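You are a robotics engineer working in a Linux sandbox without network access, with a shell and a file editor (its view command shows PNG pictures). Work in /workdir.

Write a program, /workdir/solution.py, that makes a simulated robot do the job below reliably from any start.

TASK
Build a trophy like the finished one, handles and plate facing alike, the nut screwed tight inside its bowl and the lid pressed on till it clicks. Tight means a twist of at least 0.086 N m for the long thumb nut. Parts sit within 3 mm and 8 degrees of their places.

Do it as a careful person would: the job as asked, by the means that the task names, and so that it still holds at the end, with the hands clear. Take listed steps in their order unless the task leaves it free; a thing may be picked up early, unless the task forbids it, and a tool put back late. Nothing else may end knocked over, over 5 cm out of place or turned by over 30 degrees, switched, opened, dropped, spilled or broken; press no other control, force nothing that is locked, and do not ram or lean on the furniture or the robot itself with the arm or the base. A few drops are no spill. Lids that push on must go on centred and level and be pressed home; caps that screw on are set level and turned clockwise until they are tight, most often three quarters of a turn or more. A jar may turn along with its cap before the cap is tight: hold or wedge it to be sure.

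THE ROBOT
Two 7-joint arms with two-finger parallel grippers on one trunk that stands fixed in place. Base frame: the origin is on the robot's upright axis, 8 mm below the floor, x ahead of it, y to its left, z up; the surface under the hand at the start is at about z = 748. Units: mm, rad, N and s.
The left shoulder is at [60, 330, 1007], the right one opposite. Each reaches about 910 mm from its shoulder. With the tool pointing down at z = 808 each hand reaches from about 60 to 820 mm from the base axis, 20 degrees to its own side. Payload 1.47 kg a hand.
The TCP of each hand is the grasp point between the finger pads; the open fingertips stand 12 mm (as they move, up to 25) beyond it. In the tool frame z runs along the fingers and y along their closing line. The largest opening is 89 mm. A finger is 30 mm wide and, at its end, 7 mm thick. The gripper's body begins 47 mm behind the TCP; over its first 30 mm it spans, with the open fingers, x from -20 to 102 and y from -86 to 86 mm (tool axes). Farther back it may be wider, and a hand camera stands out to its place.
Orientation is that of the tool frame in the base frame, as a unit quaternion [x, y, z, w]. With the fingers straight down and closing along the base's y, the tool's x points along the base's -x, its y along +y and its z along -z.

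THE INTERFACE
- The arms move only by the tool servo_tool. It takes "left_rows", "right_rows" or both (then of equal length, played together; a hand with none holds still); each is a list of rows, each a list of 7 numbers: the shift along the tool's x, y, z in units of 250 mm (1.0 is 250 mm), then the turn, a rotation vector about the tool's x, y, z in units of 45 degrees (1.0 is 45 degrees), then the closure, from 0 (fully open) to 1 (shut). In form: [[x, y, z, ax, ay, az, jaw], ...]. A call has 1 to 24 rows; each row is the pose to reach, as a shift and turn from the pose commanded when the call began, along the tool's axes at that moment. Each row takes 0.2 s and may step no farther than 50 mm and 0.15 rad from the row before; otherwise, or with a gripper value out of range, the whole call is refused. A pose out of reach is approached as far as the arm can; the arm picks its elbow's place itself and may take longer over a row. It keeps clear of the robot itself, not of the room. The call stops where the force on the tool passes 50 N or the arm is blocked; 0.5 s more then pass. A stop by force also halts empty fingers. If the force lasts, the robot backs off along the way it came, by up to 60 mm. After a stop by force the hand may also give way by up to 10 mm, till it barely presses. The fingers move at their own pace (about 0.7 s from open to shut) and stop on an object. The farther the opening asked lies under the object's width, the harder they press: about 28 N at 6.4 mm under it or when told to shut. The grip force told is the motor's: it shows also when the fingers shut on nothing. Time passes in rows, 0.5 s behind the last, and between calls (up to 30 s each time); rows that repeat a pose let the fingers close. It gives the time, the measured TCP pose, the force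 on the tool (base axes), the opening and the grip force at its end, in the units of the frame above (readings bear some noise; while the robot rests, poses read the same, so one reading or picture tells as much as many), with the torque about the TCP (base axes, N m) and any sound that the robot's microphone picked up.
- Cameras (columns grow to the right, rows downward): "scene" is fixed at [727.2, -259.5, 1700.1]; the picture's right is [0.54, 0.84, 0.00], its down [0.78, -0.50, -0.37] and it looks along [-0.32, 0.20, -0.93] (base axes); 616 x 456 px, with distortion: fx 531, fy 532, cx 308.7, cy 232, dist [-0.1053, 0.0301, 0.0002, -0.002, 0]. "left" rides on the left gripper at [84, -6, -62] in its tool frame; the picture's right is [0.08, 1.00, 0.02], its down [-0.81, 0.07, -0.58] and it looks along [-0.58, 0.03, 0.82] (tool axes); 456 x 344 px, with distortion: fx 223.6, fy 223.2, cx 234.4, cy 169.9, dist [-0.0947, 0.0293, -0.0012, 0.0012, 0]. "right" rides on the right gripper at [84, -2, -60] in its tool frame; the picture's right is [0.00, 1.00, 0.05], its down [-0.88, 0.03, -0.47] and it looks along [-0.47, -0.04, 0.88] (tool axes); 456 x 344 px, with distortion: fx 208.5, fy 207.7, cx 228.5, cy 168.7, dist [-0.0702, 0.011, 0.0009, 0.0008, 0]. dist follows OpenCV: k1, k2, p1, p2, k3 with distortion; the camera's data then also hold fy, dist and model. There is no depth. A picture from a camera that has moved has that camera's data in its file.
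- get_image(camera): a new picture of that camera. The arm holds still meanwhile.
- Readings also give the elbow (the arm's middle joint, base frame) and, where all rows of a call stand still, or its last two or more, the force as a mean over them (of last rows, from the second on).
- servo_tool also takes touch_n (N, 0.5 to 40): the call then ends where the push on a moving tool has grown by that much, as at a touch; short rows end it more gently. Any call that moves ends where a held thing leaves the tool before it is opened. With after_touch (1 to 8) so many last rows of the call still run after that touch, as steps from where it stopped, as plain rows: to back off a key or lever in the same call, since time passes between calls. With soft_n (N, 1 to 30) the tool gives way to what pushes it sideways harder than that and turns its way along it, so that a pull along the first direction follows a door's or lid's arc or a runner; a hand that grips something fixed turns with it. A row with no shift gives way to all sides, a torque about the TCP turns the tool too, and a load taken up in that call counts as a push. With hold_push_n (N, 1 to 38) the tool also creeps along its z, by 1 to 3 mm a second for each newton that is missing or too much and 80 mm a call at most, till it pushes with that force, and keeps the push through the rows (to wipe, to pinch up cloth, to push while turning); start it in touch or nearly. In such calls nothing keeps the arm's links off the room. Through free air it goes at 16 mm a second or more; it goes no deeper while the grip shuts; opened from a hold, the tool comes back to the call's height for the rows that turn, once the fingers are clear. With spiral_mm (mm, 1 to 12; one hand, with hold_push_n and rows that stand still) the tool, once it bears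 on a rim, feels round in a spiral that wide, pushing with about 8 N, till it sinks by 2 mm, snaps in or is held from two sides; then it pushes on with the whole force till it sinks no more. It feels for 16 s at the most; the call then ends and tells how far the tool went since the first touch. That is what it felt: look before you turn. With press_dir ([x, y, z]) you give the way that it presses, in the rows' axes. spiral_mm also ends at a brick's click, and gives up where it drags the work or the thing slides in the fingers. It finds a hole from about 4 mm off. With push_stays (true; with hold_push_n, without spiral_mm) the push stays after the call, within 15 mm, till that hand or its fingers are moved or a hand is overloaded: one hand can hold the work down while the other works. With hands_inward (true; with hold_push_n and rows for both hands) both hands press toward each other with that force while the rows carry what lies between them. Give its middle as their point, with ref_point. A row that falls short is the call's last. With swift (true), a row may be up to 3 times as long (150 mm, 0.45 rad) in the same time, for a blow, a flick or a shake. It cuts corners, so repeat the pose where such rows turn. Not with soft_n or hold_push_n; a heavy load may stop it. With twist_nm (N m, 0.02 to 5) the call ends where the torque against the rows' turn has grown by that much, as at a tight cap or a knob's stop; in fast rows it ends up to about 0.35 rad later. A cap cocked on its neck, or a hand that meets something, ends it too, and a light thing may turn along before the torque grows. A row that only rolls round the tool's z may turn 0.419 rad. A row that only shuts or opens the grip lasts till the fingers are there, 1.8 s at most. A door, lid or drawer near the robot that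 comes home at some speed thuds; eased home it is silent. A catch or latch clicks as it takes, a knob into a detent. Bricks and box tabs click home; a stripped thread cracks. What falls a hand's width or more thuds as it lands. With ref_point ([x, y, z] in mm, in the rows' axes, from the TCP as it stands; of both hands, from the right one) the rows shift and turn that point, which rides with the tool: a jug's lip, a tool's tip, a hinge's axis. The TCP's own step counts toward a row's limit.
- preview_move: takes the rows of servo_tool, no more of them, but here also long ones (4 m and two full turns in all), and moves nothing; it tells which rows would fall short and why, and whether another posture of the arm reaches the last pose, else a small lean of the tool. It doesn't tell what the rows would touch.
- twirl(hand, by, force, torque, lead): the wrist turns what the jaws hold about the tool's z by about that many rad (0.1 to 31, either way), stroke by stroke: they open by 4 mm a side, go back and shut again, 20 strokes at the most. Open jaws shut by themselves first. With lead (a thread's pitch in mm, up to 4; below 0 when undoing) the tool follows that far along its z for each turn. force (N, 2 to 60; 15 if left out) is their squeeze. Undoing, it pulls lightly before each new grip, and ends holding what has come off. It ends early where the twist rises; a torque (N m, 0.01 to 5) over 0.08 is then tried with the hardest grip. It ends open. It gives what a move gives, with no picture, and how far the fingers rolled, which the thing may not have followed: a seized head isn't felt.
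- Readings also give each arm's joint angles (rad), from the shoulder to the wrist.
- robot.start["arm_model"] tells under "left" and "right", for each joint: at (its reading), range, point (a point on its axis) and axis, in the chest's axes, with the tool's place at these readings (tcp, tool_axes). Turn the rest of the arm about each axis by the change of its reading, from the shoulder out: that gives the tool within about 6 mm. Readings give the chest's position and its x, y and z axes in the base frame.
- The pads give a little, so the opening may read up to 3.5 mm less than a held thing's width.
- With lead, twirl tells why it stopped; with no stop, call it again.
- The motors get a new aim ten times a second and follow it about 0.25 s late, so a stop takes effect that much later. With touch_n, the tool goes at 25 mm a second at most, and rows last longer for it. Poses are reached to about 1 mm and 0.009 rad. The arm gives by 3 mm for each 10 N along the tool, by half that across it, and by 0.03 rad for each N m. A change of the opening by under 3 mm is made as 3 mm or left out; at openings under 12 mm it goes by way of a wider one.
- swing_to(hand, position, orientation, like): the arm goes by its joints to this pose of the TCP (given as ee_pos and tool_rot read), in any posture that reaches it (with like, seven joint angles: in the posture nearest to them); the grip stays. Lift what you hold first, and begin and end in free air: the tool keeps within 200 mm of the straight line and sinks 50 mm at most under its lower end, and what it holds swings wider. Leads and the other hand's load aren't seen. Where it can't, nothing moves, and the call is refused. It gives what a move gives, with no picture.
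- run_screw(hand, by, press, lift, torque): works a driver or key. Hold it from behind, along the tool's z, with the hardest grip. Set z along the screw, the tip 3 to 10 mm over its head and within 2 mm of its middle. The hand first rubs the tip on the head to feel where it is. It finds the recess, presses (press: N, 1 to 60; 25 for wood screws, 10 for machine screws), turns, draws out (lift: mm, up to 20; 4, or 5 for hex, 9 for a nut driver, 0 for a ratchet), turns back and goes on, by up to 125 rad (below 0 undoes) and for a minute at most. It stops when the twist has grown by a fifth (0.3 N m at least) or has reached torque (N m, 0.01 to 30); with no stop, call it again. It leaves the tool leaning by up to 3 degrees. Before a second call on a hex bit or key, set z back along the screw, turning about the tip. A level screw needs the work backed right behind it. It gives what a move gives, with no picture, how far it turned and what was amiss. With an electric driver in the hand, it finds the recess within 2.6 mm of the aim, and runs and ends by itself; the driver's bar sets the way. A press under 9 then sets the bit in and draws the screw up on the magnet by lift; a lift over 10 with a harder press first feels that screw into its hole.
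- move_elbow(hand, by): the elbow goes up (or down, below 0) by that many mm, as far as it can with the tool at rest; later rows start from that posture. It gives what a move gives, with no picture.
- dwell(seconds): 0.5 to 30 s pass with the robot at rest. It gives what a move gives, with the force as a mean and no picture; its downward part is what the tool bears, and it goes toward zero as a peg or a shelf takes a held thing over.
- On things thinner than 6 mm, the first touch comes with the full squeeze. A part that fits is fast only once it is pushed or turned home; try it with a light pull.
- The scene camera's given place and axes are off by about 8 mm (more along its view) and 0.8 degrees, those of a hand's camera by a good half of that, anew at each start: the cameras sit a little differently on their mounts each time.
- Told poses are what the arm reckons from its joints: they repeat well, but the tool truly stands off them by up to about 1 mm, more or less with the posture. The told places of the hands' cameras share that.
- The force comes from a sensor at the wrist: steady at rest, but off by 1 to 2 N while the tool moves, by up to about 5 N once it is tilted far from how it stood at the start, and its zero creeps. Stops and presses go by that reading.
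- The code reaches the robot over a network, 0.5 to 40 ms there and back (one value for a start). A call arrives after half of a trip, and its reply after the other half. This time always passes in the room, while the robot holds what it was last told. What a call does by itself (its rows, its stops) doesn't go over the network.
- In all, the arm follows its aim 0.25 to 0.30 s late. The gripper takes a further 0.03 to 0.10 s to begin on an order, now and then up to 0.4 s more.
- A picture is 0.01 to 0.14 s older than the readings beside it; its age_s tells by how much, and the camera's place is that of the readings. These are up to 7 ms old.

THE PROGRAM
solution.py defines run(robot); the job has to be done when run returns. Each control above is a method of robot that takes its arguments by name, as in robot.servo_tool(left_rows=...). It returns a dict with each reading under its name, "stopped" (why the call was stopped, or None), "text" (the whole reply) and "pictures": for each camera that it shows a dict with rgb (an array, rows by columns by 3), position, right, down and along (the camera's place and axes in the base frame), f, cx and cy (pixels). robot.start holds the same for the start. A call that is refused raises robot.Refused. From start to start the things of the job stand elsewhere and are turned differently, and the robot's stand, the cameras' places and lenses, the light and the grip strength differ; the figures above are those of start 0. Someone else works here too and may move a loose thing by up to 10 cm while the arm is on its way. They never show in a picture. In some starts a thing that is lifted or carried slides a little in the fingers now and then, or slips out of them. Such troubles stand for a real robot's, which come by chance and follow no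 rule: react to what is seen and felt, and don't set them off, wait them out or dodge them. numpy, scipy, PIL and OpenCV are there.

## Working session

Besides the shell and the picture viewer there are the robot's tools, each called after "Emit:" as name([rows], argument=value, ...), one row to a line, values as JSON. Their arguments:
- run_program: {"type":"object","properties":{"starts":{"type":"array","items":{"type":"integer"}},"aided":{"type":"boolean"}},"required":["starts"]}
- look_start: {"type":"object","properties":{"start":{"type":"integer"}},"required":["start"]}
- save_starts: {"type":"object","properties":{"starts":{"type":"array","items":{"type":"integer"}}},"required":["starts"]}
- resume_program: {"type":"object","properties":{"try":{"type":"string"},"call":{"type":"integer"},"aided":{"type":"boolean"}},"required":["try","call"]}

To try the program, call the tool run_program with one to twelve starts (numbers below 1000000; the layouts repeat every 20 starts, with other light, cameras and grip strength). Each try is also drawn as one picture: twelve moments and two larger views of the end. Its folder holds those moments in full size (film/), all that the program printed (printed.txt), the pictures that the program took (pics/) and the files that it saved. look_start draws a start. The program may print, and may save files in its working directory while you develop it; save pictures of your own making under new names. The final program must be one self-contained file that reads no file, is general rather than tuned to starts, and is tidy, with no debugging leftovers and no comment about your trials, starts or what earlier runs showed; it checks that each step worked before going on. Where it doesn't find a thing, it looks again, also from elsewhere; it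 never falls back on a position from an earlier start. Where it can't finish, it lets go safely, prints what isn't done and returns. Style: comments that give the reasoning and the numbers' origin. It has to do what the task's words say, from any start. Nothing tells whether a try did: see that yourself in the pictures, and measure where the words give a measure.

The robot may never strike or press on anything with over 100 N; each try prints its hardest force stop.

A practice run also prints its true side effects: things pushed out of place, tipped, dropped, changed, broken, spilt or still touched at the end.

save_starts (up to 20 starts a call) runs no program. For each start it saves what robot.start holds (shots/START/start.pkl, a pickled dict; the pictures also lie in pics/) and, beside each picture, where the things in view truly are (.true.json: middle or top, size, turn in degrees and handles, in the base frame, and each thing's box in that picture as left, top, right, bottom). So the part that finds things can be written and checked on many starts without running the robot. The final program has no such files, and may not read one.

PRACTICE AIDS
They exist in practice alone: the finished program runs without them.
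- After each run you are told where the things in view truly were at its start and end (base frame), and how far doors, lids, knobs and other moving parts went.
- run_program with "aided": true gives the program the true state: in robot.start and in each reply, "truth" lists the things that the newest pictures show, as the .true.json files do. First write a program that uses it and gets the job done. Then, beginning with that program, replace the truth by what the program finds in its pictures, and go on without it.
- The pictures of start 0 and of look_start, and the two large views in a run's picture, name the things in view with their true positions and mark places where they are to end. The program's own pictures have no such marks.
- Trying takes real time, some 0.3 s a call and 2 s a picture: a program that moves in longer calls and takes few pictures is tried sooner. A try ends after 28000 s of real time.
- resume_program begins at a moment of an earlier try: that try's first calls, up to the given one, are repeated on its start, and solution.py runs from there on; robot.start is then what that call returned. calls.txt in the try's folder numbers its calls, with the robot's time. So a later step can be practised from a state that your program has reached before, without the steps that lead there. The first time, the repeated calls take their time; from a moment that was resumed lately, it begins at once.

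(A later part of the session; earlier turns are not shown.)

```bash
cd /workdir && cat dev/build.sh && wc -l dev/p*.py && ls dev runs | head -150
```

```text
#!/bin/sh
cd /workdir; cat dev/p[0-9]_*.py dev/trace.py > solution.py; python3 -c "import ast;ast.parse(open('solution.py').read())"
  299 dev/p1_geom.py
  273 dev/p2_vision.py
  194 dev/p3_find.py
  229 dev/p4_arm.py
  180 dev/p5_plan.py
  473 dev/p6_task.py
 1648 total
dev:
build.sh
cal0.py
env.py
f_dropall.py
f_slide.py
fallen.pkl
fingers.pkl
layouts.py
lib0.py
lib1.py
mont.py
old_p6_ctx3.txt
ortho.py
p1_geom.py
p2_vision.py
p3_find.py
p4_arm.py
p5_plan.py
p6_task.py
rep.py
sheet.py
short.sh
t1.py
t10.py
t11.py
t12.py
t13.py
t14.py
t15.py
t16.py
t17.py
t18.py
t19.py
t2.py
t20.py
t21.py
t22.py
t23.pkl
t23.py
t24.py
t25.py
t26.py
t27.py
t28.py
t29.py
t3.py
t30.py
t31.py
t32.py
t4.py
t5.py
t6.py
t7.py
t8.py
t9.py
tr.sh
trace.py
true_mounts.pkl
truecal.py
x_head.py

runs:
002_start0
003_start3
004_start3
005_start0
005_start13
005_start5
005_start6
006_start13
007_start14
008_start21
008_start22
008_start24
008_start27
008_start28
008_start29
008_start30
008_start31
008_start38
008_start39
009_start14
010_start14
011_start14
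012_start14
013_start14
014_start14
015_start0
015_start14
015_start22
015_start27
016_start0
016_start13
016_start21
016_start22
016_start27
016_start38
017_start40
017_start41
017_start46
017_start47
017_start52
017_start57
017_start58
017_start59
018_start41
018_start47
018_start50
018_start52
018_start53
018_start56
018_start58
018_start59
019_start22
019_start24
019_start28
019_start47
019_start58
020_start28
020_start29
020_start3
020_start31
020_start5
020_start57
```

```bash
cd /workdir && cat dev/p1_geom.py dev/p2_vision.py
```

```text
"""Builds the trophy: plate, plinth, collar, column, collar, stem, bowl, nut, lid.

Everything is found by fitting the outlines of known shapes to the edges in the hand
cameras' pictures, because polished metal has no steady colour. Each part is looked at
again before it is gripped, in the hand, and in its place. Units: mm, rad, N.
"""
import collections
import contextlib
import copy
import functools
import itertools

import cv2
import numpy as np
from scipy.ndimage import gaussian_filter1d
from scipy.spatial import ConvexHull
from scipy.spatial.transform import Rotation

# ------------------------------------------------------------------------- poses

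inv, norm, rad = np.linalg.inv, np.linalg.norm, np.radians
X, Y, Z = np.eye(3)


def pose(position=(0, 0, 0), axes=np.eye(3)):
    """A pose is a 4 x 4 matrix."""
    matrix = np.eye(4)
    matrix[:3, :3], matrix[:3, 3] = axes, position
    return matrix


def turn(vector):
    return pose(axes=cv2.Rodrigues(np.asarray(vector, float))[0])


def turn_of(matrix):
    return Rotation.from_matrix(matrix[:3, :3]).as_rotvec()


def moved(matrix, points):
    return np.asarray(points) @ matrix[:3, :3].T + matrix[:3, 3]


def unit(vectors):
    return vectors / np.maximum(norm(vectors, axis=-1, keepdims=True), 1e-9)


def heading(vector):
    return np.arctan2(vector[1], vector[0])


def wrapped(angle, period=2 * np.pi):
    return (angle + period / 2) % period - period / 2


# ------------------------------------------------------------------------ shapes

class Shape:
    """A rigid body made of convex pieces, with rings (the rims of holes) drawn on it."""

    def __init__(self, pieces, rings=(), spacing=2.5, shortest_edge=0.0):
        self.pieces = [np.asarray(piece, float) for piece in pieces]
        self.rings, self.spacing, self.shortest_edge = list(rings), spacing, shortest_edge
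        self.corners = np.vstack(self.pieces)
        self.middle = (self.corners.min(0) + self.corners.max(0)) / 2
        self.radius = norm(self.corners - self.middle, axis=1).max()
        self.hulls = [ConvexHull(piece) for piece in self.pieces]
        planes = [np.unique(hull.equations.round(4), axis=0) for hull in self.hulls]
        self.planes = np.vstack(planes).astype(np.float32)
        self.first_plane = np.cumsum([0] + [len(p) for p in planes[:-1]])

    def edges(self):
        """Points on all edges: place, stretch of edge, and the two faces' normals."""
        lines = []
        for hull in self.hulls:
            normals = hull.equations[:, :3]
            for face, k in np.ndindex(hull.neighbors.shape):
                other = hull.neighbors[face, k]
                if face < other and normals[face] @ normals[other] < 0.9999:
                    ends = hull.points[np.delete(hull.simplices[face], k)]
                    lines.append((*ends, normals[face], normals[other]))
        for radius, height, facing in self.rings:
            ring = revolved([(radius, height)], 16 if radius < 10 else 32)
            lines += [(a, b, facing * Z, unit(facing * Z - 0.9 * unit((a + b) * (X + Y))))
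                      for a, b in zip(ring, np.roll(ring, 1, 0))]
        samples = []
        for a, b, left, right in lines:
            if norm(b - a) > self.shortest_edge:
                count = max(1, round(norm(b - a) / self.spacing))
                samples += [(a + (b - a) * (k + 0.5) / count, (b - a) / count, left, right)
                            for k in range(count)]
        points, _, left, right = samples = np.array(samples).transpose(1, 0, 2)
        # Where two pieces meet flush, the body goes on beyond one face: no edge shows.
        beyond = [self.distance(points + a * left + b * right) < 0
                  for a, b in ((0.3, -0.1), (-0.1, 0.3), (0.3, 0.3))]
        return samples[:, ~(beyond[0] | beyond[1]) | beyond[2]].copy()

    def skin(self):
        """Points about 3 mm apart along the corners and diagonals of all faces."""
        points = np.vstack([np.linspace(a, b, 2 + int(norm(b - a) / 3))
                            for hull in self.hulls for face in hull.points[hull.simplices]
                            for a, b in itertools.combinations(face, 2)])
        return points[np.unique(points // 2, axis=0, return_index=True)[1]]

    def outline(self, eye):
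        """The creases and silhouettes that the eye sees, as points and stretches."""
        points, stretch, left, right = self.edges
        sight = eye - points
        front_left, front_right = (left * sight).sum(1) > 0, (right * sight).sum(1) > 0
        crease = (left * right).sum(1) < 0.77                  # bent by over 40 degrees
        drawn = np.flatnonzero((front_left != front_right) | (crease & front_left))
        drawn = drawn[~self.hides(points[drawn], eye)]
        # On a round surface the facets' edges zigzag; its true silhouette doesn't.
        along = unit(np.cross((left + right)[drawn], sight[drawn]))
        smooth = along * (along * stretch[drawn]).sum(1, keepdims=True)
        return points[drawn], np.where(crease[drawn, None], stretch[drawn], smooth)

    def over_faces(self, points):
        return np.float32(points) @ self.planes[:, :3].T + self.planes[:, 3]

    def hides(self, points, eye, grown=-0.15):
        """Which points' lines of sight pass through the body."""
        start = self.over_faces(points) - np.float32(grown)
        fall = start - (self.over_faces(eye) - np.float32(grown))
        crossing = start / np.where(fall == 0, np.float32(-1e-6), fall)
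        enters = np.maximum.reduceat(np.where(fall > 0, crossing, 0), self.first_plane, 1)
        leaves = np.minimum.reduceat(np.where(fall > 0, 1, crossing), self.first_plane, 1)
        return (enters < leaves).any(1)

    def distance(self, points):
        """How far points lie outside the body; an underestimate beyond its corners."""
        return np.maximum.reduceat(self.over_faces(points), self.first_plane, 1).min(1)


def box(xs, ys, zs):
    return np.array(list(itertools.product(xs, ys, zs)), float)


def revolved(profile, facets=32):
    """The corners of a profile of (radius, height) pairs turned about z."""
    angles = np.arange(facets) * 2 * np.pi / facets
    return np.array([(r * np.cos(a), r * np.sin(a), z) for r, z in profile for a in angles])


def slab(outline, thickness):
    """The corners of an outline of (x, z) pairs given a thickness along y."""
    return np.array([(x, y, z) for x, z in outline for y in (-thickness / 2, thickness / 2)])


def mirrored(pieces, axis=X):
    return pieces + [piece * (1 - 2 * axis) for piece in pieces]


def star(outer, inner, height, thickness):
    def corner(k):
        radius = inner if k % 2 else outer
        return radius * np.sin(k * np.pi / 5), height + radius * np.cos(k * np.pi / 5)
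    return [slab([corner(k - 1), corner(k), corner(k + 1), (0, height)], thickness)
            for k in range(0, 10, 2)]


# Sizes are measured in rectified close-ups. A part's origin is the middle of its foot.
TRAY_FLOOR = 4.0
BASE_TOP = 30.0
ROD = np.array([0.0, 14.0, 0.0])        # the rod's axis on the base
ROD_TOP = 148.7
SLOT = np.array([0.0, -43.0, BASE_TOP])  # where the plate stands, its lettering toward -y
POST_HEIGHT = 16.0
HOLE = 3.7

POST = [box(xs, SLOT[1] + np.array(ys), (BASE_TOP, BASE_TOP + POST_HEIGHT))
        for xs, ys in (((26, 36), (-4.8, 4.8)),)]
HANDLE = [slab(outline, 3.2) for outline in (
    [(26, 12), (25, 15), (42, 18), (41, 21)], [(42, 18), (41, 21), (44.6, 21), (44.6, 32), (41, 32)],
    [(44.6, 32), (41, 32), (41, 35), (29, 33), (29, 30)])]
TRAY_CORNER = np.array([(x, y, z) for z in (1, 13.5) for x, y in (
    (100.2, 73), (103.2, 73), (101, 81), (93, 83.2), (93, 80.2))])
SHAPES = {
    "tray": Shape(mirrored([box((100.2, 103.2), (-73, 73), (1, 13.5))])
                  + mirrored([box((-93, 93), (80.2, 83.2), (1, 13.5))] + mirrored([TRAY_CORNER]), Y),
                  spacing=8, shortest_edge=50),
    "base": Shape([box((-45, 45), (-55, 55), (0, BASE_TOP)),
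                   ROD + revolved([(2.6, BASE_TOP), (2.6, 132)], 12),
                   ROD + revolved([(3, 132), (3, ROD_TOP)], 12)] + mirrored(POST), spacing=3.5),
    "plate": Shape([box((-30.5, 30.5), (-1.5, 1.5), (0, 32))]),
    "plinth": Shape([box((-26.5, 26.5), (-26.5, 26.5), (0, 14))], [(HOLE, 14, 1), (HOLE, 0, -1)]),
    "collar": Shape([revolved([(20.4, 0), (21, 4), (20.1, 8)])], [(HOLE, 8, 1), (HOLE, 0, -1)]),
    "column": Shape([revolved([(15.6, 0), (15.6, 42)])], [(HOLE, 42, 1), (HOLE, 0, -1)]),
    "stem": Shape([revolved([(16.7, 0), (16.2, 2), (7, 9.5)]),
                   revolved([(6.5, 9), (10.3, 14.5), (7.5, 19)], 16),
                   revolved([(7.5, 18.5), (12.1, 24)])], [(HOLE, 24, 1), (HOLE, 0, -1)]),
    "bowl": Shape([revolved([(11, 0), (17, 5), (23, 12), (27, 21), (29, 36)])]
                  + mirrored(HANDLE), [(26.5, 36, 1), (HOLE, 0, -1)]),
    "nut": Shape([revolved([(8, 0), (8, 40)], 20)], spacing=2),
    "lid": Shape([revolved([(25.5, 0), (25.5, 5)]),
                  revolved([(28.7, 5), (25.5, 12), (18.5, 20), (7, 28)])] + star(17.5, 8, 43.5, 7)),
}

# The finished trophy from the bottom up, with the height of each part's foot. The nut
# bears on the bowl's 11 mm floor, and the lid's 5 mm spigot goes down inside the bowl.
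STACK = [("plinth", 30), ("collar", 44), ("column", 52), ("collar", 94), ("stem", 102),
         ("bowl", 126), ("nut", 137), ("lid", 156.5)]
PLACES = [("plate", pose(SLOT))] + [(name, pose(ROD + height * Z)) for name, height in STACK]
# The finished trophy is known by its round parts, and kept clear of however it is turned.
SHAPES["finished trophy"] = Shape([piece + height * Z for name, height in STACK[1:] if name != "nut"
                                   for piece in SHAPES[name].pieces if len(piece) > 16], spacing=4)
SHAPES["keep-out"] = Shape([revolved([(83, 0), (83, 30), (66, 62)]),
                            revolved([(46, 0), (46, 165), (18, 220)])])

# A lying nut's flanks mirror the table. What shows is the band within 45 degrees of its top.
NUT_GLEAM = Shape([revolved([(5.8, 0.3), (5.8, 39.7)], 16) - 2.3 * X], spacing=2)

# The turn about its own z after which a thing has the same outline; the rest are round.
PERIOD = {"base": 2 * np.pi, "tray": np.pi, "plate": np.pi, "bowl": np.pi, "lid": np.pi,
          "plinth": np.pi / 2}
# How things lie when they don't stand upright, as turns in degrees; 61 is against a peg.
FALLEN = {"nut": [90 * Y], "column": [90 * Y], "stem": [104 * Y, 180 * Y],
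          "plate": [90 * X, 61 * X], "lid": [115 * X], "bowl": [180 * X]}


def grounded(shape, lean):
    """A shape's pose when it is turned like lean and rests with its middle over the origin."""
    leaning = pose(axes=lean[:3, :3]) @ pose(-shape.middle)
    return pose(-moved(leaning, shape.corners)[:, 2].min() * Z) @ leaning


def resting_poses(name, fallen=False):
    """The ways that a thing can rest at the origin, with their ends about 4 mm apart."""
    poses = []
    for lean in [0 * X] + (FALLEN.get(name, []) if fallen else []):
        rest = grounded(SHAPES[name], turn(rad(lean)))
        period = 2 * np.pi if 0 < norm(lean) < 180 else PERIOD.get(name, 0)
        count = 1 + int(period * norm(moved(rest, SHAPES[name].corners)[:, :2], axis=1).max() / 4)
        poses += [turn(k * period / count * Z) @ rest for k in range(count)]
    return poses


OPEN = 89.0
PALM = box((-25, 25), (-45, 45), (-77, -47))


def fingertip(width):
    """How far the tips stand beyond the TCP: they swing on 55 mm links, 12 mm when open."""
    return np.sqrt(55 ** 2 - (width / 2 - 9) ** 2) - 30.0


def finger_pieces(width):
    """Both fingers from the tips back, and the links that they swing on."""
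    y, z = width / 2, fingertip(width)
    return mirrored([
        box((-15, 15), (y, y + 7), (z - 24, z)),
        box((-15, 15), (y, y + 11), (z - 40, z - 24)),
        np.vstack([box((-14, 14), (y + 3, y + 18), (z - 38,)),
                   box((-14, 14), (y + 3, y + 38), (z - 58, z - 68))]),
        np.vstack([box((-18, 18), (y + 3, y + 38), (z - 60,)), box((-18, 18), (12, 46), (-91,))]),
    ], Y)


class OpenFingers:
    """The silhouette of the open fingers as the hand's own camera sees it."""

    @staticmethod
    def outline(_eye):
        corners = OPEN / 2 * Y + [(-15, 0.4, -24), (-15, 0.4, 11), (11, 0.4, 11), (14, 2.5, 11),
                                  (14, 8.2, 11), (14, 8.2, -4), (14, 9.2, -6), (14, 9.2, -28)]
        ends = np.array(mirrored([np.vstack([
            np.linspace(a, b, round(norm(b - a)), endpoint=False)
            for a, b in zip(corners, corners[1:])])], Y))
        return np.vstack(ends[:, 1:] + ends[:, :-1]) / 2, np.vstack(np.diff(ends, axis=1))


class Thing:
    """A shape at a pose in the base frame; support tells how well the pictures agree."""

    def __init__(self, name, at):
        self.name, self.shape, self.pose, self.support = name, SHAPES[name], at, 0.0

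    @property
    def looks(self):
        return NUT_GLEAM if self.name == "nut" and self.pose[2, 0] < -0.9 else self.shape

    @property
    def upright(self):
        return self.pose[2, 2] > 0.9

    @property
    def middle(self):
        return moved(self.pose, self.shape.middle)

    @property
    def corners(self):
        return moved(self.pose, self.shape.corners)

    def distance(self, points):
        return self.shape.distance(moved(inv(self.pose), points))


# ---------------------------------------------------------------------- pictures

class View:
    """One picture. A hand's camera sits at the tool's pose times the arm's mount."""

    def __init__(self, picture, arm, width):
        self.arm, self.width = arm, width
        self.tool = told_pose(picture) @ inv(arm.told_mount)
        # cx and cy count from the picture's corner, OpenCV from the first pixel's middle.
        lens = np.array([[picture["f"], 0, picture["cx"] - 0.5],
                         [0, picture.get("fy", picture["f"]), picture["cy"] - 0.5], [0, 0, 1]])
        # Undoing the distortion spreads the picture, so it gets a margin of 20 pixels.
        self.lens = lens + np.outer((20, 20, 0), Z)
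        rows, columns = picture["rgb"].shape[:2]
        u, v = cv2.initUndistortRectifyMap(lens, np.array(picture.get("dist", [0.0] * 5)), None,
                                           self.lens, (columns + 40, rows + 40), cv2.CV_32F)
        self.rgb = cv2.remap(picture["rgb"], u, v, cv2.INTER_CUBIC, None, cv2.BORDER_REPLICATE)
        # Slopes of the logarithm don't depend on exposure; the offset tames dark grain.
        level = np.log(self.rgb.astype(np.float32) + np.float32(0.3 * self.rgb.mean()))
        level = cv2.GaussianBlur(level, (0, 0), 0.6)
        self.slopes = [cv2.Sobel(level, -1, dx, 1 - dx, scale=1 / 8) for dx in (1, 0)]
        self.framed = (u > 2) & (u < columns - 3) & (v > 2) & (v < rows - 3)
        self.framed[[0, -1]] = self.framed[:, [0, -1]] = False
        hand = finger_pieces(width) + [PALM]
        self.open = self.framed & ~self.silhouette(hand, self.tool, 3)     # shows the room

    @property
    def camera(self):
        return self.tool @ self.arm.mount

    @property
    def matrix(self):
        return self.lens @ inv(self.camera)[:3]

    def project(self, points):
        rays = moved(self.matrix, points)
        return rays[..., :2] / np.maximum(rays[..., 2:], 1.0)

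    def silhouette(self, pieces, at, grown=0):
        mask = np.zeros(self.rgb.shape[:2], np.uint8)
        for piece in pieces:
            pixels = np.clip(self.project(moved(at, piece)), -3000, 3000)
            cv2.fillConvexPoly(mask, cv2.convexHull(np.int32(pixels * 8 + 0.5)), 1, shift=3)
        kernel = cv2.getStructuringElement(cv2.MORPH_ELLIPSE, (2 * abs(grown) + 1,) * 2)
        return (cv2.dilate if grown > 0 else cv2.erode)(mask, kernel) > 0

    def outline(self, shape, at, others=(), mask=None):
        """What shows of a shape's outline: its points, their pixels, the normals in the
        picture, the pixels along those per mm of shift, and each stretch's length."""
        eye = self.camera[:3, 3]
        points, stretch = shape.outline(moved(inv(at), eye))
        points, stretch = moved(at, points), stretch @ at[:3, :3].T
        across = unit(np.cross(stretch, points - eye))
        pixels, ahead, aside = self.project(np.array([points, points + stretch, points + across]))
        normals = unit((ahead - pixels)[:, ::-1] * (1, -1))
        gain = across * ((aside - pixels) * normals).sum(1, keepdims=True)
        lengths = norm(ahead - pixels, axis=1)
        seen = lookup(self.open if mask is None else mask, pixels) & (lengths > 0.2)
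        for other in others:
            if seen.any() and self.may_hide(other, points[seen]):
                back = inv(other.pose)
                seen[seen] = ~other.shape.hides(moved(back, points[seen]), moved(back, eye))
        return points[seen], pixels[seen], normals[seen], gain[seen], lengths[seen]

    def may_hide(self, thing, points):
        eye = self.camera[:3, 3]
        passing = norm(np.cross(unit(points - eye), thing.middle - eye), axis=1)
        return passing.min() < thing.shape.radius

    def nearest_edges(self, pixels, normals, reach):
        """Along each normal: the offset of the likeliest edge, and its clarity (0 to 1)."""
        steps = np.arange(-reach - 0.5, reach + 0.6, 0.5)
        lines = np.float32(pixels[:, None] + steps[:, None] * normals[:, None])
        dx, dy = (cv2.remap(slope, lines, None, cv2.INTER_CUBIC) for slope in self.slopes)
        nx, ny = normals.T[:, :, None, None]
        across, along = norm(dx * nx + dy * ny, axis=2), norm(dx * ny - dy * nx, axis=2)
        before, here, after = across[:, :-2], across[:, 1:-1], across[:, 2:]
        clear = clarity(here, along[:, 1:-1]) * (here >= before) * (here > after)
        merit = clear * here ** 0.3 * np.exp(-(steps[1:-1] / reach) ** 2 * 1.5)
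        best = np.arange(len(pixels)), merit.argmax(1)
        bend = np.minimum((before + after - 2 * here)[best], -1e-6)
        between = np.clip((before - after)[best] / (4 * bend), -0.25, 0.25)
        return steps[1:-1][best[1]] + between, clear[best]

    def edge_maps(self):
        """For 8 directions of the normal: the clarity of edges nearby, from 0 to 100."""
        maps = []
        for angle in np.arange(8) * np.pi / 8:
            across, along = (norm(self.slopes[0] * np.float32(np.cos(a))
                                  + self.slopes[1] * np.float32(np.sin(a)), axis=2)
                             for a in (angle, angle + np.pi / 2))
            maps.append(cv2.GaussianBlur(100 * clarity(across, along), (0, 0), 0.7))
        return np.uint8(maps)

    def uncovered(self, things):
        """Where the picture shows the room, but none of these things."""
        pieces = [moved(thing.pose, piece) for thing in things for piece in thing.shape.pieces]
        return self.open & ~self.silhouette(pieces, pose(), 2)

    def scan(self, shape, at, shifts, weights):
        """For each shift of a shape: the tallies of outline on an edge and in view."""
        points, _, normals, gain, lengths = self.outline(shape, at, mask=np.ones((1, 1), bool))
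        ends = np.cumsum(lengths)
        picked = np.searchsorted(ends, (np.arange(48) + 0.5) / 48 * ends[-1])
        directions = np.rint(heading(normals[picked].T) * 8 / np.pi).astype(np.int32) % 8
        rays = (np.float32(moved(self.matrix, points[picked]).T)[:, :, None]
                + np.float32(self.matrix[:, :3] @ shifts.T)[:, None])
        rows, columns = weights.shape
        u, v = (np.int32(np.clip(ray / np.maximum(rays[2], 1) + 0.5, 0, size - 1))
                for ray, size in zip(rays, (columns, rows)))
        pixels = v * columns + u
        seen = np.float32(weights.take(pixels))
        clear = self.edge_maps.take(pixels + directions[:, None] * weights.size) * seen / 100
        return tally_terms(gain[picked]) * np.float32(ends[-1] / 48) @ np.float32([clear, seen > 0])


def told_pose(picture):
    axes = np.array([picture["right"], picture["down"], picture["along"]]).T
    return pose(picture["position"], Rotation.from_matrix(axes).as_matrix())


def lookup(image, pixels):
    """The image at the pixels, or at its border for those beyond it."""
    limit = image.shape[1] - 1, image.shape[0] - 1
    index = np.clip(pixels + 0.5, 0, limit).astype(int)
    return image[index[..., 1], index[..., 0]]


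def clarity(across, along):
    """0 for grain and for edges over 27 degrees off the expected way, up to 1 for clear ones."""
    strength = np.maximum(across - 2 * along, 0) ** 2
    return strength / (strength + 0.02 ** 2)


def tally_terms(gain):
    """A tally sums an outline's length, and the same by the way that it faces."""
    doubled = 2 * heading(gain.T)
    return np.float32([np.ones(len(gain)), np.cos(doubled), np.sin(doubled)])


def worth(tally):
    """The length of an outline that faces all ways. Parallel lines alone are worth nothing,
    since every pencil and table edge has them."""
    return np.sqrt(np.maximum(tally[0] ** 2 - tally[1] ** 2 - tally[2] ** 2, 0))


# How far a fit may expect a pose to be off: shifts (mm), then turns (rad), in base axes.
RESTING = (20, 20, 0.01, 1e-4, 1e-4, 0.5)
UPRIGHT = (20, 20, 5, 1e-4, 1e-4, 0.5)
PROPPED = (20, 20, 10, 0.3, 0.3, 0.5)
SEATED = (1, 1, 0.01, 1e-4, 1e-4, 0.1)
KNOWN = (0.15, 0.15, 0.01, 1e-4, 1e-4, 0.003)
HELD = (3, 0.1, 0.1, 1e-4, 0.003, 0.01)        # with y along the jaws' closing line


def evidence(view, shape, at, reach, others=(), mask=None):
    """Weighted equations for the shift of a shape's outline points, and the tallies of
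    outline (pixels) that lies on an edge and that shows at all."""
    points, pixels, normals, gain, lengths = view.outline(shape, at, others, mask)
    if len(points) < 5:
        return np.zeros((0, 3)), np.zeros((0, 3)), np.zeros(0), np.zeros((2, 3))
    zoom = max(1, np.median(norm(gain, axis=1)) / 1.7)   # close up, the shapes' own errors show
    offsets, clear = view.nearest_edges(pixels, normals, round(reach * zoom))
    weights = np.sqrt(lengths * clear / (1 + (offsets / (0.3 * reach * zoom)) ** 2)) / zoom
    matched = lengths * clear / (1 + (offsets / (1.2 * zoom)) ** 4)
    tallies = [matched, lengths] @ tally_terms(gain).T
    return points, gain * weights[:, None], offsets * weights, tallies


def twist_terms(points, gain, frame):
    """The equations' terms for a shift and a turn along the axes of a frame."""
    return np.hstack([gain @ frame[:3, :3], np.cross(points - frame[:3, 3], gain) @ frame[:3, :3]])


def nudged(at, frame, step):
    return frame @ pose(step[:3]) @ turn(step[3:]) @ inv(frame) @ at


def fit(thing, views, give=RESTING, reaches=(4, 3, 2, 2), others=(), axes=np.eye(3)):
    """Moves a thing until its outline lies on the pictures' edges; returns it."""
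    stiffness, total = 1 / np.square(give), np.zeros(6)
    for reach in reaches:
        frame = pose(thing.middle, axes)
        points, gain, offsets, tallies = zip(*(
            evidence(view, thing.looks, thing.pose, reach, others) for view in views))
        terms = twist_terms(np.vstack(points), np.vstack(gain), frame)
        step = np.linalg.solve(terms.T @ terms + np.diag(stiffness),
                               terms.T @ np.concatenate(offsets) - stiffness * total)
        if thing.name not in PERIOD:                 # a round thing's spin doesn't show
            axis = thing.pose[:3, 2] @ axes
            step[3:] -= axis * (axis @ step[3:])
        thing.pose, total = nudged(thing.pose, frame, step), total + step
        matched, shown = map(worth, sum(tallies))
        thing.support = matched / (shown + 10)       # a few pixels alone prove nothing
    return thing


def fit_turned(name, at, views, give, others):
    """The fit of an upright thing at a place, however it may be turned there. The gleam on
    a thin handle gives false fits to both sides, so neighbouring turns vote together."""
    turns = [at @ turn(angle * Z) for angle in np.arange(0, PERIOD.get(name, 0.01), rad(1.5))]
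    supports = [fit(Thing(name, turned), views, give, (2,), others).support for turned in turns]
    best = gaussian_filter1d(supports, 2, mode="wrap").argmax()
    return fit(Thing(name, turns[best]), views, give, (3, 2, 2), others)


def seeing(views, point, count):
    """The nearest views that show a point."""
    showing = [view for view in views if lookup(view.open, view.project(point))]
    return sorted(showing, key=lambda view: norm(view.camera[:3, 3] - point))[:count]


def colours(view, points):
    """The logarithm of the colour at points, relative to the table's wood; NaN if hidden."""
    pixels = view.project(points)
    colour = np.log(lookup(view.rgb, pixels) + 8.0) - view.arm.wood
    return np.where(lookup(view.open, pixels)[..., None], colour, np.nan)


def typical(samples):
    """The median of what isn't NaN; NaN where nothing was seen."""
    return np.ma.median(np.ma.masked_invalid(samples), 0).filled(np.nan)


# The least and the most blueness (blue over green) and lightness, as colours() counts
# them, with room to spare for glare. What isn't listed is of brass.
TINTS = {"base": ((-0.15, -0.3), (0.6, 1.5)), "plinth": ((-0.15, -3), (0.7, 0.1)),
         "column": ((0.4, -2), (2.5, 0.5)), "nut": ((-0.05, -0.45), (0.7, 1.5)),
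         "tray": ((-3, -3), (3, 3)), "finished trophy": ((-3, -3), (3, 3))}
BRASS = ((-3, -3), (0.0, 1.5))


def likeness(thing, views):
    """The support of the outline, lessened where the colour inside it is wrong."""
    inside = (thing.corners + thing.middle) / 2
    _, green, blue = np.nan_to_num(typical(np.vstack([colours(view, inside) for view in views])))
    tint = np.array([blue - green, green])
    return thing.support / (1 + 4 * norm(tint - np.clip(tint, *TINTS.get(thing.name, BRASS))))


def search(name, views, spots, rests, others=(), give=RESTING, count=25):
    """The likeliest poses of a thing that rests on one of the spots, the best first."""
    # Edges where other things stand count half: they may well be theirs.
    weights = {view: np.float32(0.5) * view.open * (1 + np.uint8(view.uncovered(others)))
               for view in views}
    scores, ways = np.zeros(len(spots)), np.zeros(len(spots), int)
    tiles = (spots - spots.min(0, initial=1e4))[:, :2] // 160 @ (1000, 1)
    for tile in np.unique(tiles):                 # an outline hardly changes within a tile
        members = np.flatnonzero(tiles == tile)
        centre = spots[members].mean(0)
        nearest = seeing(views, centre, 12)
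        for way, rest in enumerate(rests if nearest else ()):
            thing = Thing(name, pose(centre) @ rest)
            matched, shown = map(worth, sum(
                view.scan(thing.looks, thing.pose, spots[members] - centre, weights[view])
                for view in nearest))
            score = matched / (shown + 0.2 * shown.max() + 20)
            better = score > scores[members]
            scores[members[better]], ways[members[better]] = score[better], way
    found = []
    while len(found) < count and scores.any():
        best = scores.argmax()
        scores[norm((spots - spots[best])[:, :2], axis=1) < 7] = 0
        thing = Thing(name, pose(spots[best]) @ rests[ways[best]])
        nearest = seeing(views, spots[best], 8)
        if nearest:
            thing.support = likeness(fit(thing, nearest, give, others=others), nearest)
            thing.support *= min(len(nearest), 3) / min(len(views), 3)   # one view may deceive
            found.append(thing)
    return sorted(found, key=lambda thing: -thing.support)
```

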